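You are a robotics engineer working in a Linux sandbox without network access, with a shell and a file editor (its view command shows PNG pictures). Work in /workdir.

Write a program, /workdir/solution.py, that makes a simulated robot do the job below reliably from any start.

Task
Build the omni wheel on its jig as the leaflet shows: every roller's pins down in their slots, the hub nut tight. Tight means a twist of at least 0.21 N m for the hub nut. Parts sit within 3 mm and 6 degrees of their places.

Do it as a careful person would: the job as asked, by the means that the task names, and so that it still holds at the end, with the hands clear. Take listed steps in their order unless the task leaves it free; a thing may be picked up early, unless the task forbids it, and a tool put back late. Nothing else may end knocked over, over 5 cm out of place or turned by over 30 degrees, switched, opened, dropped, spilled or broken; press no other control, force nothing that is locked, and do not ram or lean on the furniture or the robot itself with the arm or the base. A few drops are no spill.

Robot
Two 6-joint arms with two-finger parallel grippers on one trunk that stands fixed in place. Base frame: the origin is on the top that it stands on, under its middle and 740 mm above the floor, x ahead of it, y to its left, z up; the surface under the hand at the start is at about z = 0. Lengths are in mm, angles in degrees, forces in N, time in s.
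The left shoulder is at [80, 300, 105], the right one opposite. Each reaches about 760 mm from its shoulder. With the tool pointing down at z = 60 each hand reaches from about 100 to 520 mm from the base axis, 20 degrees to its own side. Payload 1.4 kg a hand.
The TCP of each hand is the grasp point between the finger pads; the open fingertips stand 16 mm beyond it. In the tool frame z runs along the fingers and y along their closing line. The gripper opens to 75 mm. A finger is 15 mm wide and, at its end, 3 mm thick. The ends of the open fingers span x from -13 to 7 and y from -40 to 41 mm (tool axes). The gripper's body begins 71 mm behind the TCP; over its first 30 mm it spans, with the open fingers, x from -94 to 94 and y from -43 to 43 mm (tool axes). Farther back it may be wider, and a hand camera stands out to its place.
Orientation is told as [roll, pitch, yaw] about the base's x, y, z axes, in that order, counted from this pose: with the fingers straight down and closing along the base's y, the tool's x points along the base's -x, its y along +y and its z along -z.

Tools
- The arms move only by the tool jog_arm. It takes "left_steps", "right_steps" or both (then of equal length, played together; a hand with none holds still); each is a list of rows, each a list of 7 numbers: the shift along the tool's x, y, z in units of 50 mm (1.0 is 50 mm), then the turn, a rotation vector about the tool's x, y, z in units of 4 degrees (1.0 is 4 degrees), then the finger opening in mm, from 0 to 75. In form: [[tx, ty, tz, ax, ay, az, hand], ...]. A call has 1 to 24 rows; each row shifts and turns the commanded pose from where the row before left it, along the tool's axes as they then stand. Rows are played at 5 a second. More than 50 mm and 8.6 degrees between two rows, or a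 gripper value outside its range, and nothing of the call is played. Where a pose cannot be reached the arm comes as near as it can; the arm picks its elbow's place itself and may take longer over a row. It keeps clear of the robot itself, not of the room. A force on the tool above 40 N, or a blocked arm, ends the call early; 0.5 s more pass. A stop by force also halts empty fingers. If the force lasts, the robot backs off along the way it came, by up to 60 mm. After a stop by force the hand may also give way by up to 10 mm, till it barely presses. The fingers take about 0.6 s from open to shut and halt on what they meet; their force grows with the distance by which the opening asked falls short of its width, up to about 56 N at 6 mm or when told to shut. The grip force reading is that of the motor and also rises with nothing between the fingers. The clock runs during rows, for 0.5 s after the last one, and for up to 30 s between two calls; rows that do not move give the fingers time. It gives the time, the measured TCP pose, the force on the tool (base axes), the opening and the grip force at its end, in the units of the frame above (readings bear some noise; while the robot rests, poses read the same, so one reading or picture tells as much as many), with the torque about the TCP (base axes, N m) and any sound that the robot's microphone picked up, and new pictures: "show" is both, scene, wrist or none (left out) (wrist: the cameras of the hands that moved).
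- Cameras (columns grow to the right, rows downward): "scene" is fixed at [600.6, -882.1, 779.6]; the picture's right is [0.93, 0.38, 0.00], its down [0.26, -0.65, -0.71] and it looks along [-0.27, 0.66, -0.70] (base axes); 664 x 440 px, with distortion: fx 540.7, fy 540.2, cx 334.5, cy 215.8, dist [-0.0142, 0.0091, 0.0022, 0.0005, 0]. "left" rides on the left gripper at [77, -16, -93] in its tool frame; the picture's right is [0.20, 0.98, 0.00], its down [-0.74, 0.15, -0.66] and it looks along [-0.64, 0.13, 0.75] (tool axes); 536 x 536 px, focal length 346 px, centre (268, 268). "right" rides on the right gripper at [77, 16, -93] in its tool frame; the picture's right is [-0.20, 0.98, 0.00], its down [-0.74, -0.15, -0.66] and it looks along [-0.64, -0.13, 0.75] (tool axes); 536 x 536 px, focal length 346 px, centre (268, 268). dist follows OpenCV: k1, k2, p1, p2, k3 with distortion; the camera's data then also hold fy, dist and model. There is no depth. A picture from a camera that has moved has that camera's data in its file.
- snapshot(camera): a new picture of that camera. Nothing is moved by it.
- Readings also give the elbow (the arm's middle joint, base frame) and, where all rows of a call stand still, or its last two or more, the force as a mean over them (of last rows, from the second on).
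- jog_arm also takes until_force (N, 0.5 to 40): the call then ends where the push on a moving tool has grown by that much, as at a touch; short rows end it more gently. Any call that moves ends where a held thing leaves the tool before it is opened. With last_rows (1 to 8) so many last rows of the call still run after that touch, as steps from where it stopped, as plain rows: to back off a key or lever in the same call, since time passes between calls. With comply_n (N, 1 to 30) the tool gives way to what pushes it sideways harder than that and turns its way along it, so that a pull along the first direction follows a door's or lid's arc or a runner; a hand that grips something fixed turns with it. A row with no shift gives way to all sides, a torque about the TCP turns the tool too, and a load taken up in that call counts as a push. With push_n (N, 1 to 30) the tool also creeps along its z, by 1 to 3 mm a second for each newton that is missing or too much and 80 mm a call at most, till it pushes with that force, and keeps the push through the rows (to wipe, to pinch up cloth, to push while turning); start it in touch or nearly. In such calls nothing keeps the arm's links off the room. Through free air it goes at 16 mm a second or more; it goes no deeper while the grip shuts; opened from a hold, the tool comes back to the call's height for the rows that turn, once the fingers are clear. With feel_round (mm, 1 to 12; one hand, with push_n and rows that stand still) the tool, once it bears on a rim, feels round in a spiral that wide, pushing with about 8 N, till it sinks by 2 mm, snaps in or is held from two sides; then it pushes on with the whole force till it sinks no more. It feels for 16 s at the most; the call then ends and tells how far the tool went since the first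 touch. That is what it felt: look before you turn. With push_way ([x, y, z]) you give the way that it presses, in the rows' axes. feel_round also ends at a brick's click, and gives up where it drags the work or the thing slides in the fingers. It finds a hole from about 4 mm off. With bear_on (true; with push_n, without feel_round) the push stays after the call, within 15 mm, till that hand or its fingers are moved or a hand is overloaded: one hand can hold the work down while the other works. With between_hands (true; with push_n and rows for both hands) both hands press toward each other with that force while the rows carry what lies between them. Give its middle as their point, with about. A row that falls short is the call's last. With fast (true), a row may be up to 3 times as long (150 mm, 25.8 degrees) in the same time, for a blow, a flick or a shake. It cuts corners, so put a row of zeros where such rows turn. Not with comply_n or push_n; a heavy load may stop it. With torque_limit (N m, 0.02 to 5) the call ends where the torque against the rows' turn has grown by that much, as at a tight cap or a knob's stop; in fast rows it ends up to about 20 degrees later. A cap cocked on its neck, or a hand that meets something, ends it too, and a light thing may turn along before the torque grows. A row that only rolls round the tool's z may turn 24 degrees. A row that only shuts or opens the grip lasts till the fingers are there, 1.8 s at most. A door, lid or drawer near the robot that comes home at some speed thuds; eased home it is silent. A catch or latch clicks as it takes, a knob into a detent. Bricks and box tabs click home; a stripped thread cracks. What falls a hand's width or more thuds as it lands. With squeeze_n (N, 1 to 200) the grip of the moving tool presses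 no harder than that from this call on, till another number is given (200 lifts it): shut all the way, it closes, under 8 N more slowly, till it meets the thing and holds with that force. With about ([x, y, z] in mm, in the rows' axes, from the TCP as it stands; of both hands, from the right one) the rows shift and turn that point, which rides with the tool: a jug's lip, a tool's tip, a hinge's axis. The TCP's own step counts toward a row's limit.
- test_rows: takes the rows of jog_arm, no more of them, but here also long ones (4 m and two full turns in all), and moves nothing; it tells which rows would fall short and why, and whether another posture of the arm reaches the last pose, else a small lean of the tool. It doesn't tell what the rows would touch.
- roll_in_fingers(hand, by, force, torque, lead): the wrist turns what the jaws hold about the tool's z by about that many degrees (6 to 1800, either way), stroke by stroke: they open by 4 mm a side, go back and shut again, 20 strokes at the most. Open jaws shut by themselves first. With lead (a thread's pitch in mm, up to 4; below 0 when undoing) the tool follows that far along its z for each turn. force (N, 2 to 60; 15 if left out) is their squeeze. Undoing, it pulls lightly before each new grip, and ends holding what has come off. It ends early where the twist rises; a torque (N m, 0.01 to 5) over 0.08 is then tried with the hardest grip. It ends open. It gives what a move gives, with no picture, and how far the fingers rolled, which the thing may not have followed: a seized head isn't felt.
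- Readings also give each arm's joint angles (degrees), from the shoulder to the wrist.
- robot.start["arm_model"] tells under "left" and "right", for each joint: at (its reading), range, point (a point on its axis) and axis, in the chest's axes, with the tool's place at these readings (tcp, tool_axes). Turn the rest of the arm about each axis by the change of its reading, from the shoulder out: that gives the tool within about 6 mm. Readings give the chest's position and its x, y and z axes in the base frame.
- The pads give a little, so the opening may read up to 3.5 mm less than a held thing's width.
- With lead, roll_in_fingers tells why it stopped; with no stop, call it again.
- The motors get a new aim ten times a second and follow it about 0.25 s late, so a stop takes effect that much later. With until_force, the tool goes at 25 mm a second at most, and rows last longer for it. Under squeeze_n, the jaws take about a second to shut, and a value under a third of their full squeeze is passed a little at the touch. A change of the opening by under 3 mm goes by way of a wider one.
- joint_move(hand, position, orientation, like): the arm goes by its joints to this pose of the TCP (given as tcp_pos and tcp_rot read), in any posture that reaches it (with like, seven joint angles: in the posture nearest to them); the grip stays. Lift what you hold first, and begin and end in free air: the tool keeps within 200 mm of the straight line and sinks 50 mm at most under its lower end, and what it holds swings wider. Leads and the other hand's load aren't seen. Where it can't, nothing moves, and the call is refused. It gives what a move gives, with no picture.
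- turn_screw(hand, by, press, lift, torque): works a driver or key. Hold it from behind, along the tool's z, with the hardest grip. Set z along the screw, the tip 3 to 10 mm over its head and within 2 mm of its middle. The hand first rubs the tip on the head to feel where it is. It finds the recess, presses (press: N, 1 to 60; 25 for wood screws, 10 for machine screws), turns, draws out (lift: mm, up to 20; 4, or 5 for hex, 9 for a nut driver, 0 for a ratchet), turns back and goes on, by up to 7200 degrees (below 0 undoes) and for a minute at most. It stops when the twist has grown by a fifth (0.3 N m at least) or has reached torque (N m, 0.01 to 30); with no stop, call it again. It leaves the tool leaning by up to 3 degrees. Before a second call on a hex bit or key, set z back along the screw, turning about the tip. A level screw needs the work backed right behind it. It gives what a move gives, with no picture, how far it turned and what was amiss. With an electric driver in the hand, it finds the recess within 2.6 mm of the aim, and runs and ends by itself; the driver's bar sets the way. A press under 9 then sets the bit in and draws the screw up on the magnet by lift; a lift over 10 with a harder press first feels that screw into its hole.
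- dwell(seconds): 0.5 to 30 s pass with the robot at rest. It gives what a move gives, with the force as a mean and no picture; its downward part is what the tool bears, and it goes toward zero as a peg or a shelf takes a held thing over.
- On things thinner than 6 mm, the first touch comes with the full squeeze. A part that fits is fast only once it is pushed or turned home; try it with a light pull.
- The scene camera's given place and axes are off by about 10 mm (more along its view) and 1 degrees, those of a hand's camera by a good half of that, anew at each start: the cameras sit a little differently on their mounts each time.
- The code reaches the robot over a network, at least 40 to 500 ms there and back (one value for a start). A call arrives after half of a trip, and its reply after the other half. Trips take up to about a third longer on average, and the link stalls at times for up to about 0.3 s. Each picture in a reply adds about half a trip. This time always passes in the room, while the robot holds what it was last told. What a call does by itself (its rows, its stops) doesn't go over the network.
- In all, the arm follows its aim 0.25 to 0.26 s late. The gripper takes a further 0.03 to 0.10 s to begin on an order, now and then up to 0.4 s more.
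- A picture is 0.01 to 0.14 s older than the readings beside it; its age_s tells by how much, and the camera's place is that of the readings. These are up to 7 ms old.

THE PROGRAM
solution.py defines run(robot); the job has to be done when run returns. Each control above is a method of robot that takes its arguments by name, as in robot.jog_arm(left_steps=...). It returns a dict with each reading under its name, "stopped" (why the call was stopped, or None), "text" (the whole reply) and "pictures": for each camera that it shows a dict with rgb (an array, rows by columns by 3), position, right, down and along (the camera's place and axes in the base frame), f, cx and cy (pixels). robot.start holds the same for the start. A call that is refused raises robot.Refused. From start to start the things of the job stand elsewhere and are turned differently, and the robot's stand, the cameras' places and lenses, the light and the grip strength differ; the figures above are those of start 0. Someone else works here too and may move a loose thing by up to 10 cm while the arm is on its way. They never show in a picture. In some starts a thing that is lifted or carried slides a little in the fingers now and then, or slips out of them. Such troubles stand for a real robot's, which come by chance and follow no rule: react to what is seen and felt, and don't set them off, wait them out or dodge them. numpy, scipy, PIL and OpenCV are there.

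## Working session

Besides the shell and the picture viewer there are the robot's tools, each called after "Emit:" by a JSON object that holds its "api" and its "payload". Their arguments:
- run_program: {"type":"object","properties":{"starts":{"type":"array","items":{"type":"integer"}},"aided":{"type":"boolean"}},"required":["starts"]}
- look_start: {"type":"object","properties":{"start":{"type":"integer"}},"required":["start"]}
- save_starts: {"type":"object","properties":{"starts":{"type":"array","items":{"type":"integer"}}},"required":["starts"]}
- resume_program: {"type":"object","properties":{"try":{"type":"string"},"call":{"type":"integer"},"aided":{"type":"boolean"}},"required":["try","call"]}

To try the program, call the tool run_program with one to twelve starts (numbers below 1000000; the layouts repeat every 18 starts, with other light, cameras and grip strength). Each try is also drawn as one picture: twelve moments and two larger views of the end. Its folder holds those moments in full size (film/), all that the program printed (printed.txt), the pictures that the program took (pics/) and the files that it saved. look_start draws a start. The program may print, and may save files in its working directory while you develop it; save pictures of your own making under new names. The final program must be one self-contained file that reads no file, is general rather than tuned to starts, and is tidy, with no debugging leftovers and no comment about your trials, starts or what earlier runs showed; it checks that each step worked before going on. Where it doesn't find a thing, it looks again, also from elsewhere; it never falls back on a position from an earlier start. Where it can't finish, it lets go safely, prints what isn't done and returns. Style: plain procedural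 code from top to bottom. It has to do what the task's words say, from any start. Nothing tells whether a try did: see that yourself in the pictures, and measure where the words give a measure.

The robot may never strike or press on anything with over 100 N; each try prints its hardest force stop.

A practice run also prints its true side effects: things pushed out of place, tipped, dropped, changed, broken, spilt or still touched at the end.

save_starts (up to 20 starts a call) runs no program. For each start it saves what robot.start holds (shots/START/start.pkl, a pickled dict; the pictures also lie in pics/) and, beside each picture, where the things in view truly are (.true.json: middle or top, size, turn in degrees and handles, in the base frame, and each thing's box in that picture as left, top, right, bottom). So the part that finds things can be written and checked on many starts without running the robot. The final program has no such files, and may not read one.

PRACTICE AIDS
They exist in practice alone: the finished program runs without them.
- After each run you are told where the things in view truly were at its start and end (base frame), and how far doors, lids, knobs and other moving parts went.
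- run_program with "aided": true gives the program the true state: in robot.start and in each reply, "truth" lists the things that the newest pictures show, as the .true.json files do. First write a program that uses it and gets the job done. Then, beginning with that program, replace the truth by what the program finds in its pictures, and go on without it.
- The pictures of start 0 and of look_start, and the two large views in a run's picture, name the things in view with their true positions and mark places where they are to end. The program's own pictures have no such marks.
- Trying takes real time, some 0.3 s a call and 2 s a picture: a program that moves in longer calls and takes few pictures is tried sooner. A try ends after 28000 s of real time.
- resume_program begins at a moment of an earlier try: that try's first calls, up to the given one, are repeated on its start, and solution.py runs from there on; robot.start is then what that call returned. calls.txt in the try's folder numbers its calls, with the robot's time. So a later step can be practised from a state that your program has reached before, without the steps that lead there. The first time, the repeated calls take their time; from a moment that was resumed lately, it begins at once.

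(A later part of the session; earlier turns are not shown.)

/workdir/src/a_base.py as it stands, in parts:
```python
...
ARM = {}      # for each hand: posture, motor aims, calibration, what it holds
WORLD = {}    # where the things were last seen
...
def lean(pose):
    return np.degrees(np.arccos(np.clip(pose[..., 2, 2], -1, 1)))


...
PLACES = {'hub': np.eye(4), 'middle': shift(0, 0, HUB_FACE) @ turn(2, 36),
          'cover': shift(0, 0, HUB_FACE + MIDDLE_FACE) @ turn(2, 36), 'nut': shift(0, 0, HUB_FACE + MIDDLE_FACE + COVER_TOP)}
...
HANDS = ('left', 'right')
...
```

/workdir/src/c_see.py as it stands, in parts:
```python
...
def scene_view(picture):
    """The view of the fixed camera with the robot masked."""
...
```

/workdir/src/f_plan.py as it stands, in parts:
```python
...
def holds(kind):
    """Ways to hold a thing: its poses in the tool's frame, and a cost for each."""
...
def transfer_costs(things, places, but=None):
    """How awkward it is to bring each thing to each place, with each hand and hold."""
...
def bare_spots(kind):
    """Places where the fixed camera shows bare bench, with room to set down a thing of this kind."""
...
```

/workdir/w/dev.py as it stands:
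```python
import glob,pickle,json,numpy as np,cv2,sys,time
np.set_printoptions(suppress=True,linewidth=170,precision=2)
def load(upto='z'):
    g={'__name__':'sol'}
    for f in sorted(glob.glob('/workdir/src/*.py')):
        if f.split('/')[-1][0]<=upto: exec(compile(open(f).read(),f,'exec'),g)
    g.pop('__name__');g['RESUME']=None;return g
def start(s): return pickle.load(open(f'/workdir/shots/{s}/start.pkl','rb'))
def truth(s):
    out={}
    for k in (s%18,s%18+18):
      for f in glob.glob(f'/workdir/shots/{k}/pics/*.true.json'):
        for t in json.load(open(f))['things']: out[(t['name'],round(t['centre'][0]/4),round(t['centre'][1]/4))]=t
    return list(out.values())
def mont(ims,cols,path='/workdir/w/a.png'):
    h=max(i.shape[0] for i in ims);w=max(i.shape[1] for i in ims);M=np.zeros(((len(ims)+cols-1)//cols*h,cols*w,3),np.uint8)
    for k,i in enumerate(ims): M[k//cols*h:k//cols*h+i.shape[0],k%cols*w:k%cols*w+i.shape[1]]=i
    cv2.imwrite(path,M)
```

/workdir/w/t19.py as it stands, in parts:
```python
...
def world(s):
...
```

```bash
cd /workdir; cat src/d_move.py src/e_look.py
```

```text
# ---------------------------------------------------------------- moving

FRICTION = np.array([0.3, 0.75, 0.55, 0.35, 0.3, 0.3])    # how far each joint trails its aim
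SHAKE = (1, -0.85, 0.7, -0.55, 0.4, -0.25, 0.1, 0)
TREMOR = np.array([0, 0, 0, 0.7, 0.7, 0.8])               # a shake of the wrist that frees it from its friction
WRIST, SHOULDER_AND_WRIST = [3, 4, 5], [1, 3, 4, 5]


def read_pose(reply, hand):
    pose = shift(*reply[hand + '_tcp_pos'])
    pose[:3, :3] = Rotation.from_euler('xyz', reply[hand + '_tcp_rot'], degrees=True).as_matrix()
    return pose @ DOWN


def note(reply):
    """Takes over the readings of a reply."""
    for hand in HANDS:
        angles = np.delete(reply[hand + '_joint angles'], 2) - [0, 0, 0, 0, 90, 0]
        angles *= [-1, 1, 1, 1, -1, -1] if hand == 'left' else 1
        ARM[hand]['motors'] = angles + 0.3 * np.clip(np.nan_to_num(posture_for(hand, read_pose(reply, hand)) - angles), -0.2, 0.2)
        ARM[hand]['opening'] = reply[hand + '_opening']
        ARM[hand]['force'], ARM[hand]['torque'] = np.array(reply[hand + '_wrist_force']), np.array(reply[hand + '_torque'])
    WORLD['time'] = reply['time']  #DBG
    for k in reply:  #DBG
        if any(w in k for w in ('sound', 'heard', 'micro')): log('SOUND', k, reply[k])  #DBG


def take_aim(reply, hand):
    """After a stop the robot's aim is the pose that it measured."""
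    aim = posture_for(hand, read_pose(reply, hand))
    ARM[hand]['aim'] = aim if np.isfinite(aim).all() else ARM[hand]['motors']


def play(robot, hand, aims, opening=None, **options):
    """Plays motor aims, each in one row or as many as it needs. Tells whether all were played."""
    arm = ARM[hand]
    if opening is not None:
        arm['grip'] = float(opening)
    path = [arm['aim']]
    for aim in np.clip(aims, LIMITS[hand][0] + 0.3, LIMITS[hand][1] - 0.3):
        probe = tool_at(hand, np.linspace(path[-1], aim, 7))
        steps = 6 * np.array([to_step(inverse(a) @ b) for a, b in zip(probe, probe[1:])])
        count = max(np.linalg.norm(steps[:, :3], axis=1).max() / 44, np.linalg.norm(steps[:, 3:], axis=1).max() / 7.8,
                    np.abs(aim - path[-1]).max() / 9)
        path += list(np.linspace(path[-1], aim, int(count) + 2)[1:])
    poses = tool_at(hand, np.array(path))
    rows = [(to_step(inverse(a) @ b) / [50, 50, 50, 4, 4, 4]).tolist() + [arm['grip']] for a, b in zip(poses, poses[1:])]
    for first in range(0, len(rows), 24):
        reply = robot.jog_arm(**{hand + '_steps': rows[first:first + 24]}, **options)
        note(reply)
        if reply['stopped'] or any('out of reach' in key for key in reply):
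            log('STOP', reply['stopped'], [k for k in reply if 'reach' in k], ARM[hand]['opening'], ARM[hand]['force'])  #DBG
            take_aim(reply, hand)
            return False
    arm['aim'] = path[-1]
    return True


def glide(robot, hand, corners, opening=None, shake=None, touch=False, **options):
    """Goes through these postures, each joint aimed as far ahead as its friction holds it back.

    Unless the move may end in touch, what it is off by corrects the aim, which wanders over many calls.
    """
    arm = ARM[hand]
    here, aims = arm['motors'], []
    if not corners:
        return False
    for corner in corners:
        goal = corner - arm['offset']
        lead = FRICTION * np.clip((goal - here) / 0.06, -1, 1)
        aims += [here + 0.8 * lead] * (not aims) + [goal + lead]
        here = goal
    if shake is None:
        aims += [aims[-1], aims[-1], here]
    else:
        aims += [np.where(shake > 0, here + shake * k, aims[-1] if i < 2 else here) for i, k in enumerate(SHAKE)]
    before = arm['motors']  #DBG
    done = play(robot, hand, aims, opening, **options)
    if done and not touch:
        arm['aim'] = arm['aim'] + 0.2 * np.clip(arm['motors'] - here, -0.8, 0.8)
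    MOVES.append((hand, before, corners[-2] - arm['offset'] if len(corners) > 1 else before, here, arm['motors'], shake, touch))  #DBG
    return done


def along(hand, poses):
    """Postures for these poses of the tool, as far as the arm gets."""
    postures = posture_for(hand, poses)
    return list(postures[np.logical_and.accumulate(slack(hand, postures) > 0.5)])


def straight(hand, goal, step=12):
    """Postures along the straight line from the tool's pose to the goal."""
    start = tool_now(hand)
    way = to_step(inverse(start) @ goal)
    count = int(max(np.linalg.norm(way[:3]), 3 * np.linalg.norm(way[3:])) / step) + 1
    return along(hand, np.array([start @ from_step(way * (k + 1) / count) for k in range(count)]))


def move(robot, hand, goal, opening=None, **options):
    """Goes straight to a pose. Tells whether it got there."""
    postures = straight(hand, goal)
    return glide(robot, hand, postures, opening, **options) and np.allclose(tool_at(hand, postures[-1]), goal, atol=0.1)


def solve(hand, target, point, joints, tilt_weight=0.05):
    """The posture, differing in these joints only, that brings a frame on the tool to the target."""
    posture, weights = posture_now(hand), np.array([1, 1, 1, tilt_weight, tilt_weight, 0.6])
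    start = posture.copy()
    for _ in range(3):
        trials = np.vstack([posture, posture + 0.05 * np.eye(6)[joints]])
        misses = np.array([to_step(pose) for pose in inverse(target) @ tool_at(hand, trials) @ point]) * weights
        if joints == WRIST:
            misses[:, 2] *= 0.05
        jacobian = (misses[1:] - misses[0]) / 0.05
        posture[joints] -= np.linalg.solve(jacobian @ jacobian.T + 0.01 * np.eye(len(joints)),
                                           jacobian @ misses[0] + 0.01 * (posture - start)[joints])
    return posture


def set_grip(robot, hand, opening, rows=2, **options):
    return play(robot, hand, [ARM[hand]['aim']] * rows, opening, **options)


def travel(robot, hand, goal, opening=None):
    """Goes to a posture by a free path, with the other arm out of the way. Tells whether it got there."""
    other, width = OTHER[hand], max(opening or 0, ARM[hand]['opening'])
    room = min(gap[0, 1:].min() for gap in gaps(hand, goal[None], width, arm_solids(other, posture_now(other)), loaded=True))
    way = find_way(hand, goal, width) if room > 35 else None
    if way is None:
        park(robot, other, sum((arm_solids(hand, q) for q in np.linspace(posture_now(hand), goal, 4)), []))
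        way = find_way(hand, goal, width)
    log('travel', hand, goal.round(), 'no way' if way is None else len(way))  #DBG
    ARM[hand]['parked'] = False
    return way is not None and glide(robot, hand, way, opening)


def park(robot, hand, clear_of=(), elsewhere=False):
    """Folds an arm away, clear of these solids, where it hides least of the work from the fixed camera."""
    arm = ARM[hand]
    if arm['parked'] and not clear_of and not elsewhere:
        return
    now, work = posture_now(hand), WORLD['leaflet'] @ shift(0, -200, 0)
    swing, roll, high = grid(np.arange(-70, 141, 10) * np.sign(BASE[hand][1]), (-80, 0, 80), (0, 1))
    postures = np.c_[swing, [-18, 110, 78, 0] + np.outer(high, [-10, -20, -10, 0]), roll]
    centres, radii = arm_spheres(hand, postures)
    spots = carry(work, at_height(np.stack(grid(np.arange(-400, 401, 80), np.arange(-240, 161, 80)), 1), 10))
    rays = unit(spots - WORLD['camera'])
    misses = np.linalg.norm(np.cross((centres - WORLD['camera'])[:, :, None], rays), axis=-1)
    hides = (misses < radii[:, None] + 25).any(1).sum(1)
    room = np.hstack(gaps(hand, postures, 75, obstacles(hand) + list(clear_of), loaded=True)).min(1)
    walled = np.hstack(gaps(hand, postures, 75, room_solids())).min(1) < 0
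    passed = (swing - now[0]) * (swing[:, None] - swing) > 0
    crowding = np.maximum(420 - apart(tool_at(hand, postures), work), 0) / 12
    cost = hides + crowding + 3 * high + np.abs(postures - now).sum(1) / 60 + 2 * np.maximum(45 - room, 0)
    cost += 2 * (passed & walled).sum(1) + 100 * elsewhere * (np.abs(swing - now[0]) < 35)
    for k in np.argsort(cost)[:8]:
        way = find_way(hand, postures[k], arm['opening'])
        log('park', hand, postures[k], way is not None)  #DBG
        if way is not None and glide(robot, hand, way):
            break
    arm['parked'] = True


# ---------------------------------------------------------------- looking

def look(robot, hand):
    return hand_view(robot.snapshot(camera=hand)['pictures'][hand], hand)


def look_at(robot, hand, point, distance=210, roll=None):
    """Brings a hand's camera over a point and gives its view, or None."""
    park(robot, OTHER[hand])
    eye = ARM[hand]['eye']
    ray = eye[:3, :3] @ unit(np.array([0, -0.42, 1]))
    spin, tilt, far = grid(np.arange(-108, 109, 18), np.arange(-24, 65, 8), distance * np.array([1, 1.25, 1.6]))
    turns = turn(2, azimuth(hand, point)) @ turn(1, -tilt) @ DOWN @ turn(2, spin)
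    postures = posture_for(hand, shift(*point) @ turns @ shift(*-(eye[:3, 3] + ray * far[:, None]).T))
    cost = np.degrees(np.arccos(-(turns[:, :3, :3] @ ray)[:, 2])) + 40 * (far / distance - 1)
    cost += 0.1 * np.abs(postures - posture_now(hand)).max(1) if roll is None else 0.6 * np.abs(spin - roll)
    order = [k for k in np.argsort(cost) if slack(hand, postures[k]) > 4][:150]
    if order:
        body, fingers = gaps(hand, postures[order], 75, obstacles(hand))
        free = (np.minimum(body, fingers).min(1) > 22) & (fingers[:, 0] > (45 if WORLD['wheel'] is not None else 59))
        for k in np.array(order)[free][:6]:
            if not behind((tool_at(hand, postures[k]) @ eye)[:3, 3], np.array([point], float), room_solids())[0]:
                if travel(robot, hand, postures[k]):
                    return look(robot, hand)
    return None


def nearer_hands(point):
    return sorted(HANDS, key=lambda hand: abs(np.linalg.norm(np.subtract(point[:2], BASE[hand])) - 300))


def fit_shape(view, kind, guess, screens=()):
    """Pose of the hub, a plate or the nut near a guess, or None."""
    outline, best = shape_outline(view, kind, screens), (0.6, None)
    sigma = [10, 10, 10, 3, 3, 0.1 if kind == 'nut' else 6]
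    for reach, yaws, spans in ((12, (0,), (4, 2, 2)), (36, (-4, 0, 4), (6, 4, 2, 2)), (60, (-8, -3, 3, 8), (8, 6, 4, 2, 2))):
        start = slide(view, outline, guess, reach, (0,) if kind == 'nut' else yaws)
        pose, share = fit(view, view['tones'], outline, guess, sigma, spans, start)
        count = len(drawn(view, pose, outline)[0])
        if share > best[0] and count > (40 if kind == 'nut' else 120):
            best = share, pose
        if best[0] > 0.8:
            break
    sketch(view, pose if best[1] is None else best[1], outline, f'{kind} {share:.2f} {count} r{reach} ' + ('NONE' if best[1] is None else f'{best[0]:.2f}'))  #DBG
    return best[1]


def fit_roller(view, guess, sigma, spans, bare=False):
    """Pose of a roller near a guess, and how well it fits. It is first drawn in by its colour, over these spans."""
    outline = roller_outline(view, bare)
    rough, _ = fit(view, view['warmth'], outline, guess, sigma, spans)
    pose, share = fit(view, view['tones'], outline, guess, sigma, (3, 2, 2), rough)
    orange = sample(view['orange'], project(view, carry(pose, np.outer(np.arange(-8, 9, 2), [1, 0, 0])))).mean()
    return pose, share * min(len(drawn(view, pose, outline)[0]) / 40, 1) * min(2 * orange, 1)


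def see_wheel(view, screens=()):
    """Measures the wheel in a view. Gives its pose, or None."""
    place = PLACES[WORLD['stage']]
    pose = fit_shape(view, WORLD['stage'], WORLD['wheel'] @ place, screens)
    if pose is None:
        return None
    WORLD['last seen'], WORLD['seen by'] = pose @ inverse(place), view['hand']
    WORLD['wheel'] = level(WORLD['last seen'] @ shift(0, 0, JIG_TOP), 0)
    return WORLD['last seen']


def on_wheel(pose):
    return WORLD['wheel'] is not None and apart(pose, WORLD['wheel']) < RIM + 8


def fit_lying_roller(view, places):
    """Pose of a roller that lies, turned any way, at one of these places; or None."""
    fits = [fit_roller(view, place @ turn(2, yaw), [8, 8, 6, 0.1, 15 if on_wheel(place) else 0.3, 30], (12, 8, 5, 3))
            for place in places for yaw in range(0, 180, 36)]
    pose, share = max(fits, key=lambda f: f[1])
    sketch(view, pose, roller_outline(view), f'r{share:.2f}')  #DBG
    return pose if share > 0.7 else None


def scan(view, kinds):
    """Renews the list of loose things of these kinds from a view; the fixed camera's are only hints."""
    eye, sure = view['pose'][:3, 3], view['hand'] is not None
    centre, reach = (ray_to(view, (268, 130), 0), 220) if sure else ((380, 0), 620)
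    for kind in kinds:
        found = []
        if kind in ('middle', 'cover'):
            places = [pose for _, pose in find_plates(view, kind, centre, reach) if not on_wheel(pose)][:2]
            places = [fit_shape(view, kind, pose) if sure else pose for pose in places]
            found = [pose for pose in places if pose is not None][:1]
        for place in find_blobs(view, kind) if kind in ('roller', 'nut') else []:
            part_of_wheel = WORLD['seated'] and behind(eye, place[None, :3, 3], [post(WORLD['wheel'], RIM + 4, 38, 90)])[0]
            if part_of_wheel or (sure and np.linalg.norm(place[:3, 3] - eye) > 420):
                continue
            if sure and kind == 'nut':
                place = fit_shape(view, kind, level(place, 0))
            elif sure:
                place = fit_lying_roller(view, [place])
            if place is not None and -14 < place[2, 3] < 32:
                found.append(place if sure else level(place, IN_HOLDER * (kind == 'roller')))
        merge(view, kind, found)


def in_row(roller, pose):
    """Whether a place is in the same holder as a roller."""
    return (np.abs((inverse(roller) @ pose)[:2, 3]) < [8, 200]).all()


def merge(view, kind, found):
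    """Puts what a view showed of one kind in place of what was known of it there."""
    sure, kept = view['hand'] is not None, []
    for thing in WORLD['loose']:
        if thing['kind'] == kind and not (thing['sure'] and on_wheel(thing['pose'])):
            near = [pose for pose in found if apart(pose, thing['pose']) < (22 if kind == 'roller' else 35)]
            if near and thing['sure'] and not sure:
                found = [pose for pose in found if pose is not near[0]]
            else:
                points = at_height(ring(20, 6) + thing['pose'][:2, 3], 14)
                close = not sure or np.linalg.norm(points[0] - view['pose'][:3, 3]) < 330
                if near or (found and sure and kind != 'roller') or (close and in_sight(view, points).all()):
                    continue
        kept.append(thing)
    WORLD['loose'] = kept + [{'kind': kind, 'pose': pose, 'sure': sure, 'failed': 0} for pose in found]
    if sure and kind == 'roller':
        for pose in found:
            others = [cradle for cradle in WORLD['cradles'] if apart(cradle, pose) > 38]
            if len(others) < len(WORLD['cradles']) or any(40 < apart(pose, other) < 52 and in_row(pose, other) for other in found):
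                WORLD['cradles'] = others + [level(pose, 0)]


def survey(robot, kinds, elsewhere=False):
    """Parks the arms and looks over the bench with the fixed camera."""
    for hand in HANDS:
        park(robot, hand, elsewhere=elsewhere)
    view = WORLD['scene'] = scene_view(robot.snapshot(camera='scene')['pictures']['scene'])
    scan(view, kinds)
    return view


def sweep_spots(view):
    """Points that cover the bench, first those that the fixed camera cannot see and those near the middle."""
    x, y = grid(np.arange(-540, 541, 180), np.arange(-520, 0, 160))
    spots = carry(WORLD['leaflet'], np.c_[x, y + 0, np.full(len(x), 15)])
    spots = np.vstack([spots, carry(WORLD['leaflet'], np.array([[x, 50, 15] for x in (-500, -320, 320, 500)], float))])
    hidden = np.array([1 - in_sight(view, at_height(ring(55, 12) + spot[:2], 30)).mean() for spot in spots])
    cost = np.linalg.norm(spots - carry(WORLD['leaflet'], np.array([[0, -200, 15.0]])), axis=1) - 250 * hidden
    reach = np.min([np.linalg.norm(spots[:, :2] - BASE[hand], axis=1) for hand in HANDS], 0)
    return [spots[k] for k in np.argsort(cost) if 120 < reach[k] < 780]


def find_wheel(robot):
    """Finds the hub on its jig, first with the fixed camera, else with the hands' cameras."""
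    scene = survey(robot, ())
    WORLD['leaflet'] = find_leaflet(scene)[1]
    hints = [pose for _, pose in find_plates(scene, 'hub', (380, 0), 620)]
    for spot in [pose[:3, 3] + [0, 0, 40] for pose in hints] + sweep_spots(scene):
        for hand in nearer_hands(spot):
            view = look_at(robot, hand, spot, 300)
            if view is not None:
                for _, place in find_plates(view, 'hub', spot, 220)[:2]:
                    pose = fit_shape(view, 'hub', place)
                    if pose is not None and abs(pose[2, 3]) < 25:
                        WORLD['wheel'] = level(pose, 0)
                        calibrate(robot, hand)
                        if hints and apart(hints[0], WORLD['wheel']) < 70:
                            rays = [[pose[:3, 3] + [0, 0, 45] - WORLD['camera']] for pose in (WORLD['wheel'], hints[0])]
                            fix = Rotation.align_vectors(*rays)[0].as_rotvec(degrees=True)
                            WORLD['scene_fix'] = shift(*WORLD['camera']) @ from_step(np.r_[0, 0, 0, fix]) @ shift(*-WORLD['camera'])
                            scene['pose'] = WORLD['scene_fix'] @ scene['pose']
                            WORLD['leaflet'] = find_leaflet(scene)[1]
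                        scan(scene, ('roller', 'middle', 'cover', 'nut'))
                        return
                break
    raise RuntimeError('the hub was not found')


def calibrate(robot, hand):
    """Learns how far the joints are from their readings, by looking at the wheel from several sides."""
    arm, sights = ARM[hand], []
    if arm['calibrated']:
        return
    first = np.copysign(90, posture_now(hand)[5])
    for roll, distance in ((first, 170), (first / 3, 210), (-first / 3, 160), (-first, 190)):
        view = look_at(robot, hand, WORLD['wheel'][:3, 3] + [0, 0, HUB_FACE], distance, roll)
        wheel = view and see_wheel(view)
        if wheel is not None:
            sights.append((arm['motors'], arm['eye'] @ inverse(view['pose']) @ wheel @ shift(0, 0, HUB_FACE)))

    def misses(x):
        face = WORLD['wheel'] @ shift(x[6], x[7], HUB_FACE) @ turn(2, x[8])
        errors = [to_step(inverse(face) @ tool_at(hand, motors + x[:6]) @ seen) / [1, 1, 1, 0.4, 0.4, 0.4] for motors, seen in sights]
        return np.concatenate(errors + [x[:6] / [0.1, 1.5, 1.5, 2, 2, 2], x[6:] / 30])

    x = least_squares(misses, np.zeros(9)).x
    log('calib', hand, x, np.array(misses(x)[:-9]).reshape(-1, 6))  #DBG
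    arm['offset'], arm['calibrated'] = x[:6], True
    WORLD['wheel'] = WORLD['wheel'] @ shift(x[6], x[7], 0) @ turn(2, x[8])


def prepare(robot, hand):
    """Makes sure that this hand is calibrated and that the wheel's place is as its own camera sees it."""
    calibrate(robot, hand)
    if WORLD['seen by'] != hand:
        view = look_at(robot, hand, WORLD['wheel'][:3, 3] + [0, 0, HUB_FACE], 190)
        if view is not None:
            see_wheel(view)
    park(robot, OTHER[hand])


def views_of_wheel(robot):
    """Views of the wheel from above, one after the other, from several sides."""
    point = WORLD['wheel'][:3, 3] + [0, 0, HUB_FACE + 10]
    hand = WORLD['seen by'] or nearer_hands(point)[0]
    for distance, roll in ((190, None), (230, 0), (290, 60), (290, -60)):
        view = look_at(robot, hand, point, distance, roll)
        if view is not None:
            yield view


def follow_wheel(view):
    """Measures the wheel in a view, also if it has been shifted. Tells whether it could."""
    stage, before = WORLD['stage'], WORLD['wheel']
    if see_wheel(view) is not None:
        return True
    for pose in find_on_top(view, stage, before[:3, 3], PLACES[stage][2, 3], 130):
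        turns = pose @ inverse(PLACES[stage]) @ turn(2, np.arange(0, 360, 72))
        WORLD['wheel'] = min(turns, key=lambda wheel: abs(heading(inverse(before) @ wheel)))
        if see_wheel(view) is not None:
            return True
    WORLD['wheel'] = before
    return False


def roller_is_seated(view, slot):
    """Whether the view shows a roller with both its pins down in these slots."""
    place = WORLD['last seen'] @ slot
    pose, share = fit_roller(view, place, [0.6, 0.6, 5, 0.1, 6, 1.5], (8, 5, 3))
    miss = to_step(inverse(place) @ pose)
    sketch(view, pose, roller_outline(view), f's{share:.2f}')  #DBG
    log('SEATED', miss, share)  #DBG
    return share > 0.6 and miss[2] + 0.35 * abs(miss[4]) < 3 and abs(miss[1]) < 2


def find_strays(view, kind):
    """Poses of the rollers or the nut that lie on the wheel or under it without being in a place."""
    view['unexplained'] = np.ones_like(view['orange'])
    barrel = np.vstack([at_height(ring(BARREL + 1.5, 12), x) for x in (-BARREL_HALF - 1.5, BARREL_HALF + 1.5)])[:, ::-1]
    for layer, k in WORLD['seated'] if kind == 'roller' else []:
        pixels = project(view, carry(WORLD['last seen'] @ seat(layer, k), barrel))
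        cv2.fillConvexPoly(view['unexplained'], cv2.convexHull(np.int32(pixels)), 0)
    face, found = {'hub': HUB_FACE, 'middle': HUB_FACE + MIDDLE_FACE, 'cover': HUB_FACE + MIDDLE_FACE + 8}[WORLD['stage']], []
    for patch in patches(view, kind, face):
        pixel = project(view, patch[None, :3, 3])[0]
        places = [place for place in (shift(*ray_to(view, pixel, z)) for z in (face + 11, face - 3, 19, face + 27)) if on_wheel(place)]
        if places and kind == 'roller':
            found.append(fit_lying_roller(view, places))
        elif places:
            found.append(next((pose for pose in (fit_shape(view, kind, place @ shift(0, 0, -10)) for place in places) if pose is not None), None))
    return [pose for pose in found if pose is not None and on_wheel(pose)]


def list_strays(kind, poses):
    """Puts these in place of the loose things of a kind that were known to be on the wheel."""
    WORLD['loose'] = [t for t in WORLD['loose'] if t['kind'] != kind or not (t['sure'] and on_wheel(t['pose']))]
    WORLD['loose'] += [{'kind': kind, 'pose': pose, 'sure': True, 'failed': 0} for pose in poses]
    log('STRAYS', kind, [to_step(inverse(WORLD['wheel']) @ pose) for pose in poses])  #DBG


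def check_rollers(robot):
    """Looks which slots of the open layer hold a roller, and whether one lies about on the wheel."""
    layer, seated, seen = int(WORLD['stage'] == 'middle'), set(), 0
    expected = {place for place in WORLD['seated'] if place[0] == layer}
    for view in views_of_wheel(robot):
        if follow_wheel(view):
            seated |= {(layer, k) for k in range(5) if roller_is_seated(view, seat(layer, k))}
            WORLD['seated'] = [place for place in WORLD['seated'] if place[0] != layer] + sorted(seated)
            list_strays('roller', find_strays(view, 'roller'))
            seen += 1
            if expected <= seated or seen == 2:
                return
    if not seen:
        raise RuntimeError('the wheel cannot be seen')


def part_on_wheel(view, kind):
    """Pose of a plate or the nut that lies on the wheel, or None."""
    place = WORLD['last seen'] @ PLACES[kind]
    if kind == 'nut':
        see_wheel(view)
        pose = fit_shape(view, kind, WORLD['last seen'] @ PLACES[kind] @ shift(0, 0, THREAD_START))
        return pose if pose is not None else next(iter(find_strays(view, kind)), None)
    for guess in [place] + find_on_top(view, kind, place[:3, 3], place[2, 3] + 7, 50):
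        pose = fit_shape(view, kind, guess)
        if pose is not None and pose[2, 3] > place[2, 3] - 6:
            return pose
    return None


def is_in_place(kind, pose):
    """Whether a plate is down on its place, or the nut on the shaft."""
    if pose is None:
        return False
    miss = inverse(WORLD['last seen'] @ PLACES[kind]) @ pose
    log('IN PLACE', kind, to_step(miss))  #DBG
    if kind == 'nut':
        return apart(miss, np.eye(4)) < 4 and miss[2, 3] < THREAD_START + 5 and lean(miss) < 8
    return apart(miss, np.eye(4)) < 8 and miss[2, 3] < 2.2 and lean(miss) < 2 and abs((heading(miss) + 36) % 72 - 36) < 6


def check_part(robot, hand, kind):
    """Whether a plate or the nut is in its place. If it lies on the wheel otherwise, it is listed as loose."""
    pose = part_on_wheel(look(robot, hand), kind)
    for _, view in zip(range(0 if is_in_place(kind, pose) else 2), views_of_wheel(robot)):
        again = part_on_wheel(view, kind)
        pose = pose if again is None else again
        if again is not None:
            break
    list_strays(kind, [] if pose is None or is_in_place(kind, pose) else [pose])
    return is_in_place(kind, pose)


def find_loose(robot, kind):
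    """The loose things of a kind, each seen from close by. Searches if none is known."""
    def known():
        return [thing for thing in WORLD['loose'] if thing['kind'] == kind]

    def inspect(spot):
        for hand in nearer_hands(spot):
            view = look_at(robot, hand, spot, 230)
            if view is not None:
                return scan(view, (kind,))

    spots = None
    for attempt in range(40):
        while any(not thing['sure'] for thing in known()):
            hints = [thing for thing in known() if not thing['sure']]
            group = [thing['pose'][:3, 3] for thing in hints if apart(thing['pose'], hints[0]['pose']) < 200]
            inspect(np.mean(group, 0) if len(group) > 2 and not hints[0]['failed'] else group[0])
            hints[0]['failed'] += 1
            WORLD['loose'] = [thing for thing in WORLD['loose'] if thing['sure'] or thing['failed'] < 2]
        if known():
            return known()
        if attempt in (0, 2):
            spots = sweep_spots(survey(robot, (kind,), elsewhere=attempt == 2))
        elif attempt == 1 and kind in ('roller', 'nut'):
            for view in views_of_wheel(robot):
                if follow_wheel(view):
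                    list_strays(kind, find_strays(view, kind))
                if known():
                    break
        elif spots:
            inspect(spots.pop(0))
    raise RuntimeError(f'no loose {kind} was found')
```

```bash
cd /workdir; cat w/dry.py w/st1.py w/build.py src/z_dbg.py w/t32.py; nproc
```

```text
# logic dry run: perfect kinematics, stubbed vision
from t19 import *
import traceback
g.update({k:v for k,v in load().items() if k=='xx'})
exec(compile(open('/workdir/src/d_move.py').read(),'d','exec'),g)
class Fake:
    Refused=KeyError
    def __init__(s): s.P={h:tool_at(h,ARM[h]['motors']) for h in HANDS};s.o={h:75. for h in HANDS};s.t=0;s.n=0;s.pics=0;s.turned=0
    def reply(s):
        r={'time':s.t,'stopped':None,'text':''}
        for h in HANDS:
            q=posture_for(h,s.P[h]);a=q*([-1,1,1,1,-1,-1] if h=='left' else 1)+[0,0,0,0,90,0]
            r.update({h+'_tcp_pos':s.P[h][:3,3],h+'_tcp_rot':Rotation.from_matrix((s.P[h]@inverse(DOWN))[:3,:3]).as_euler('xyz',degrees=True),h+'_joint angles':np.insert(a,2,0),h+'_opening':s.o[h],h+'_wrist_force':np.zeros(3),h+'_torque':np.array([0,0,.4*(s.turned>=14)])})
        return r
    def jog_arm(s,**k):
        s.n+=1;s.turned+='torque_limit' in k
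        for h in HANDS:
            for row in k.get(h+'_steps',[]):
                assert np.linalg.norm(row[:3])<=1 and np.linalg.norm(row[3:6])<=2.15 and 0<=row[6]<=75,row
                s.P[h]=s.P[h]@from_step(np.array(row[:6])*[50,50,50,4,4,4]);s.t+=.2;s.o[h]=row[6] if row[6]>0 else 29
        s.t+=.8;return s.reply()
def look(robot,h): robot.pics+=1;return {'hand':h,'tool':tool_now(h)}
def see_wheel(v,screens=()): WORLD['last seen']=WORLD['wheel'];WORLD['seen by']=v['hand'];return WORLD['wheel']
def scan(v,kinds):
    for t in WORLD['loose']: t['sure']=True
def survey(robot,k,elsewhere=False):
    for h in HANDS: g['park'](robot,h)
    WORLD['scene']=scene_view(dict(ST['pictures']['scene']));return WORLD['scene']
def calibrate(robot,h): ARM[h]['calibrated']=True
g.update(look=look,see_wheel=see_wheel,scan=scan,survey=survey,calibrate=calibrate,see_loose=lambda v,t:True,see_held=lambda v,b=True:True,roller_is_seated=lambda v,s:((int(WORLD['stage']=='middle'),) and True),
  find_strays=lambda v,k:[],part_on_wheel=lambda v,k:WORLD['wheel']@PLACES[k],nut_height=lambda r,h,x:(look(r,h),see_wheel({'hand':h}),max(7-.5*r.turned,0))[2],set_up=lambda r:None,find_wheel=lambda r:None)
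L=[];g['log']=lambda *a:L.append(a);g['checkpoint']=lambda *a:None
for s in eval(sys.argv[1]):
    world(s);ST=start(s);L.clear();t=time.time()
    for h in HANDS: ARM[h]['motors']=raised(h,posture_now(h),175);ARM[h]['aim']=ARM[h]['motors'].copy()
    r=Fake();g['_run'](r)
    print(s,f'sim {r.t:.0f}s calls {r.n} pics {r.pics} cpu {time.time()-t:.0f}',' '.join(f"{a[1][0]}{a[2]:.0f}" if a[0]=='PLAN' else f'R{a[1]:.0f}' if a[0]=='RELAY' else 'NOWAY' if a[0]=='travel' else a[0] for a in L if a[0] in('PLAN','RELAY','PUT ASIDE','pulled') or (a[0]=='travel' and a[3]=='no way')))
    for a in L:
        if a[0]=='TROUBLE': print(a[1][-600:])
import sys,re,glob,numpy as np
np.set_printoptions(suppress=True,precision=1,linewidth=200)
num=lambda s:np.array([float(x) for x in re.findall(r'-?\d+\.\d+|inf',s)])
for f in sorted(glob.glob(f'/workdir/runs/{sys.argv[1]}_start*/log.txt'),key=lambda f:int(re.findall(r'start(\d+)',f)[0])):
    o=[];plan=None;ev=[];n=0;kind=''
    for l in open(f):
        w=l.split()
        if len(w)<4 or not w[1].startswith('c'): continue
        if w[3]=='PLAN': plan=num(l[l.index('['):]);kind=w[4]
        if w[3]=='take' and ' at ' in l and plan is not None:
            d=np.linalg.norm(num(l.split(' at ')[1])[:2]-plan[:2]);plan=None
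            if d>8: ev.append(f'{w[2]}moved{d:.0f}')
        if w[3]=='held':
            h=num(l[l.index('['):]);last=None
            if abs(h[2])>3 or abs(h[0])>2.5 or abs(h[4])>6: ev.append(f'{w[2]}held{h[[0,2,4]]}')
            if n: o.append(n)
            n=0
        if w[3]=='miss':
            n+=1;h=num(l.split('held')[1])[:3]
            if last is not None and np.abs(h-last).max()>2: ev.append(f'{w[2]}slid{h-last}')
            last=h
        for k in ('PUT ASIDE','not held','not where','RELAY','no way','pulled','TROUBLE','blocked','force on','left the','out of reach','NOPLAN','crack'):
            if k in l: ev.append(f'{w[2]}:{k}')
        if 'STRAYS' in l and 'array' in l: ev.append(f'{w[2]}:STRAY')
    print(re.findall(r'start(\d+)',f)[0],'looks',o+[n],*ev)
import glob,sys,re,pickle
final=len(sys.argv)>1 and sys.argv[1]=='final'
src=''.join(open(f).read() for f in sorted(glob.glob('/workdir/src/*.py')))
if final:
    src=''.join(l for l in src.splitlines(True) if not l.rstrip().endswith('#DBG')).rstrip()+'\n'
else:
    res=None
    if len(sys.argv)>1:
        a,w,s=pickle.load(open(sys.argv[1],'rb'));w['edges']={};res=pickle.dumps((a,w,s))
    src+=f'RESUME = {res!r}\n'
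open('/workdir/solution.py','w').write(src);compile(src,'solution.py','exec');print(len(src.splitlines()),'lines')
import pickle as _pk, time as _tm, os as _os, copy as _cp  #DBG
MOVES = []; _LOG = []; _SK = {}; _ST = {'calls': 0, 'n': 0}  #DBG
np.set_printoptions(suppress=True, linewidth=200, precision=int(_os.environ.get("PR",1)), floatmode='fixed')  #DBG
def log(*a):  #DBG
    line = f"{WORLD.get('time', 0):6.1f} c{_ST['calls']} p{_ST['n']} " + ' '.join(f'{x:.2f}' if isinstance(x, (float, np.floating)) else str(x) for x in a)  #DBG
    with open('log.txt', 'a') as f: f.write(line + '\n')  #DBG
def sketch(view, pose, outline, tag):  #DBG
    if 'n' not in view: view['n'] = _ST['n']  #DBG
    _SK.setdefault(view['n'], []).append((tag, drawn(view, pose, outline)[1].astype('f2'), pose))  #DBG
class _Watch:  #DBG
    def __init__(s, r): s.r = r; s.start = r.start; s.Refused = r.Refused  #DBG
    def __getattr__(s, name):  #DBG
        def call(**kw):  #DBG
            _ST['calls'] += 1; out = getattr(s.r, name)(**kw)  #DBG
            if name == 'snapshot':  #DBG
                _ST['truth'] = out.get('truth')  #DBG
                _ST['n'] += 1; pic = out['pictures'][kw['camera']]  #DBG
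                cv2.imwrite(f"v{_ST['n']:03d}.png", pic['rgb'][..., ::-1])  #DBG
                _LOG.append((_ST['n'], kw['camera'], {k: v for k, v in pic.items() if k != 'rgb'}, _cp.deepcopy(ARM), _cp.deepcopy({k: v for k, v in WORLD.items() if k not in ('edges', 'scene')})))  #DBG
            return out  #DBG
        return call  #DBG
def true(name): return [(t['centre'], t['yaw']) for t in (_ST.get('truth') or []) if t['name'] == name] if isinstance(_ST.get('truth'), list) else str(_ST.get('truth'))[:300]  #DBG
def watch(robot): return _Watch(robot)  #DBG
def checkpoint(robot, tag):  #DBG
    _ST['tag'] = tag; log('CHECKPOINT', tag, f'cpu {_tm.process_time():.0f}'); _pk.dump((ARM, dict(WORLD, edges={}), _ST), open(f"cp{_ST['calls']}.pkl", 'wb')); dump()  #DBG
def resumed(robot):  #DBG
    if not RESUME: return False  #DBG
    a, w, s = _pk.loads(RESUME); ARM.update(a); WORLD.update(w); _ST.update(s); WORLD['edges'] = {}; WORLD.setdefault('seen by', None); return True  #DBG
def dump(): _pk.dump((MOVES, _LOG, _SK), open('dbg.pkl', 'wb'))  #DBG
def _skip(f, done):  #DBG
    return lambda *a: None if done(*a) else f(*a)  #DBG
_run = run  #DBG
def run(robot):  #DBG
    global set_up, find_wheel, add_layer, add_part  #DBG
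    robot = watch(robot)  #DBG
    if resumed(robot):  #DBG
        set_up = find_wheel = lambda r: None  #DBG
        add_layer = _skip(add_layer, lambda r, l, k: WORLD['stage'] in (k, 'cover'))  #DBG
        if _ST.get('tag') == 'tighten': add_part = lambda r, k: True  #DBG
    try:  #DBG
        _run(robot); checkpoint(robot, 'end')  #DBG
    finally: dump()  #DBG
from rl import *
import sys
def cp(run,c):
    a,w,s=pickle.load(open(f"/workdir/runs/{run.replace(':','_start')}/cp{c}.pkl",'rb'));ARM.clear();ARM.update(a);WORLD.update(w);WORLD['edges']={}
def why(h,kind,place,but=None,op=28,rise=22):
    held=holds(kind)[0];turns,tc=spins(kind);tools=place@turns[None]@inverse(held)[:,None]
    st=posture_for(h,np.array([tools,shift(0,0,rise)@tools,tools@shift(0,0,-28)]));room=slack(h,st).min(0);ok=room>0
    if not ok.any(): print(h,'unreachable',room.max());return
    b,f=gaps(h,st[0][ok],op,standing_solids(but));sc=np.minimum(b.min(1)-3,f.min(1)-.3)
    for k in np.argsort(-sc)[:3]: print(h,ok.sum(),'room',room[ok][k].round(1),'body',b[k].min().round(1),b[k].argmin(),'fing',f[k].min().round(1),f[k].argmin(),st[0][ok][k].round())
if __name__=='__main__':
    cp('015:15',148);print(WORLD['seated'],WORLD['wheel'][:3,3],heading(WORLD['wheel']),[ARM[h]['offset'] for h in HANDS],len(room_solids()),len(wheel_solids()))
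    for k in range(5):
        if (0,k) not in WORLD['seated']:
            print((WORLD['wheel']@seat(0,k))[:3,3])
            for h in HANDS: why(h,'roller',WORLD['wheel']@seat(0,k))
    cp('015:11',311);th=[t for t in WORLD['loose'] if t['kind']=='roller'];print(len(th));th=th[0];print(to_step(th['pose']),[c[:2,3] for c in WORLD['cradles']])
    for h in HANDS: why(h,'roller',resting(th),th,30)
2
```

```bash
cd /workdir/w; cat t19.py | head -50; cat > t33.py <<'E'
from t19 import *
for s in eval(sys.argv[1]):
    world(s);ST=start(s)
    WORLD['scene']=scene_view(dict(ST['pictures']['scene']))
    for h in HANDS: ARM[h]['calibrated']=True;ARM[h]['parked']=False
    WORLD['seated']=[(0,k) for k in range(5)]
    for kind in ('middle','cover'):
        if kind=='cover': WORLD['stage']='middle';WORLD['seated']+=[(1,k) for k in range(5)];WORLD['loose']=[t for t in WORLD['loose'] if t['kind']!='middle']
        th=[t for t in WORLD['loose'] if t['kind']==kind][0]
        c=transfer_costs([th],[WORLD['wheel']@PLACES[kind]],th)[0,0]
        side,hold=np.unravel_index(c.argmin(),c.shape)
        out=f"{s} {kind} at {th['pose'][:2,3].round()} direct {c.min():.0f} {HANDS[side]} slant {180-lean(holds(kind)[0][hold]):.0f}"
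        if c.min()>14:
            pl=bare_spots(kind)
            if pl:
                f=transfer_costs([th],pl,th)[0].min((1,2));sec=transfer_costs([dict(th,pose=p) for p in pl],[WORLD['wheel']@PLACES[kind]],th)[:,0].min((1,2))
                k=np.argsort(f+sec)[:3];out+=f' n {len(pl)} '+' '.join(f'{pl[i][:2,3].round()} {f[i]:.0f}+{sec[i]:.0f}' for i in k)
            else: out+=' no spots'
        print(out)
E
python3 t33.py "range(18)"
```

```text
from dev import *
import os;os.chdir('/tmp')
globals().update(g:=load())
def world(s):
    st=start(s);T=truth(s);WORLD['seen by']=None;WORLD.update(leaflet=None,wheel=None,stage='hub',seated=[],loose=[],cradles=[],edges={},camera=st['pictures']['scene']['position'],gain=colour_gain(st['pictures']['scene']),scene_fix=np.eye(4))
    for h in HANDS:
        p=st['pictures'][h];ARM[h]=dict(offset=np.zeros(6),held=None,eye=inverse(read_pose(st,h))@camera_pose(p),parked=False,grip=75.,calibrated=True);take_aim(st,h)
    note(st);WORLD['leaflet']=find_leaflet(scene_view(st['pictures']['scene']))[1]
    for t in T:
        P=shift(*t['centre'][:2],0)@turn(2,t['yaw']);k={'middle spoke plate':'middle','cover plate':'cover','hub nut':'nut','roller':'roller'}.get(t['name'])
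        if t['name']=='leaflet': WORLD['leaflet']=P@shift(0,-96.5,0)
        if t['name']=='wheel hub': WORLD['wheel']=P
        if k=='roller': P=P@turn(2,90);WORLD['cradles'].append(P);P=P@shift(0,0,16)
        if k in('middle','cover'): P=P@turn(2,-36)
        if k and not any(apart(x['pose'],P)<10 for x in WORLD['loose']): WORLD['loose'].append(dict(kind=k,pose=P,sure=True,failed=0))
def fakeglide(robot,h,c,*a,**k): ARM[h]['motors']=c[-1];return True
g['glide']=fakeglide
if __name__=='__main__':
  for s in eval(sys.argv[1]):
    world(s);t=time.time()
    for h in HANDS: ARM[h]['motors']=raised(h,posture_now(h),175)
    for h in HANDS: park(None,h)
    o=f"{s:2d} "
    for kind,stage in (('middle','hub'),('cover','middle'),('nut','cover')):
        WORLD['stage']=stage;th=[x for x in WORLD['loose'] if x['kind']==kind][0]
        easiest=min(take_costs(h,th)[1].min() for h in HANDS);d=min(np.linalg.norm(th['pose'][:2,3]-BASE[h]) for h in HANDS)
        o+=f" | {kind} d{d:.0f} take {easiest:.0f} direct {transfer_costs([th],[WORLD['wheel']@PLACES[kind]],th).min():.0f}"
        if d>600:
            p=plan_pull(th)
            if p is None: o+=' NOPULL'
            else:
                rel=inverse(shift(*th['pose'][:2,3],0)@turn(2,azimuth(p[0],th['pose'][:3,3])))@p[1]
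                o+=f" pull {p[0]} tip {(rel@[0,0,16,1])[:3]} slant {180-lean(rel):.0f} q {posture_for(p[0],p[1]).round()} by {p[2][:2,3]} room {[x.min(1) for x in gaps(p[0],posture_for(p[0],p[1])[None],0,standing_solids(th))]} then {take_costs(p[0],dict(th,pose=p[2]@th['pose']),th)[1].min():.0f}"
        WORLD['loose']=[x for x in WORLD['loose'] if x is not th]
    h,hold,first,span=plan_strokes(None)
    print(o,'| strokes',h,round(180-lean(hold)),span,f'{time.time()-t:.1f}s')
0 middle at [311.0  -1.0] direct 3 right slant 10
0 cover at [ 575.0 -194.0] direct 30 right slant 20 n 12 [ 355.0 -505.0] 5+2 [ 310.0 -460.0] 5+2 [ 310.0 -415.0] 5+2
1 middle at [366.0 158.0] direct 31 right slant 25 n 26 [ 355.0 -640.0] 5+1 [ 310.0 -640.0] 5+1 [  40.0 -550.0] 6+1
1 cover at [ 449.0 -333.0] direct 0 right slant 0
2 middle at [606.0 301.0] direct 31 left slant 25 n 21 [310.0 575.0] 5+2 [265.0 530.0] 5+2 [355.0 620.0] 5+2
2 cover at [315.0   1.0] direct 0 left slant 0
3 middle at [674.0 277.0] direct 34 left slant 40 n 3 [445.0 530.0] 9+2 [400.0 530.0] 9+2 [ 355.0 -190.0] 8+32
3 cover at [299.0 -38.0] direct 2 left slant 10
4 middle at [533.0 236.0] direct 2 left slant 10
4 cover at [385.0 -28.0] direct 2 left slant 10
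5 middle at [729.0   2.0] direct inf left slant 0 no spots
5 cover at [ 202.0 -130.0] direct 28 right slant 15 no spots
6 middle at [291.0   9.0] direct 2 right slant 10
6 cover at [ 553.0 -262.0] direct 1 right slant 0
7 middle at [549.0 195.0] direct 28 left slant 15 n 2 [175.0 170.0] 4+2 [ 220.0 -235.0] 5+30
7 cover at [ 280.0 -105.0] direct 2 left slant 10
8 middle at [288.0 -33.0] direct 2 right slant 10
8 cover at [ 527.0 -196.0] direct 0 right slant 0
9 middle at [224.0 -14.0] direct 2 right slant 5
9 cover at [ 485.0 -267.0] direct 0 right slant 0
10 middle at [553.0 268.0] direct 28 left slant 15 n 5 [265.0 395.0] 3+2 [355.0 440.0] 3+2 [310.0 440.0] 3+2
10 cover at [312.0 -81.0] direct 2 left slant 10
11 middle at [317.0  79.0] direct 2 right slant 10
11 cover at [ 549.0 -252.0] direct 2 right slant 10
12 middle at [302.0  20.0] direct 3 right slant 10
12 cover at [ 642.0 -339.0] direct 32 right slant 30 n 9 [ 310.0 -415.0] 7+2 [ 400.0 -550.0] 7+2 [ 355.0 -460.0] 7+2
13 middle at [370.0  41.0] direct 3 right slant 10
13 cover at [ 616.0 -197.0] direct 31 right slant 30 n 8 [ 355.0 -325.0] 7+2 [265.0 125.0] 7+2 [ 355.0 -370.0] 7+2
14 middle at [257.0  -5.0] direct 1 right slant 5
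14 cover at [ 566.0 -294.0] direct 28 right slant 15 n 13 [130.0  80.0] 3+0 [175.0 170.0] 3+0 [175.0 125.0] 3+0
15 middle at [232.0 141.0] direct 29 left slant 15 no spots
15 cover at [481.0 142.0] direct 28 left slant 15 no spots
16 middle at [341.0  -1.0] direct 3 right slant 10
16 cover at [ 565.0 -299.0] direct 28 right slant 15 n 22 [130.0  80.0] 3+2 [ 400.0 -595.0] 3+2 [ 355.0 -550.0] 3+2
17 middle at [528.0 313.0] direct 2 left slant 10
17 cover at [259.0 -18.0] direct 0 left slant 0
```

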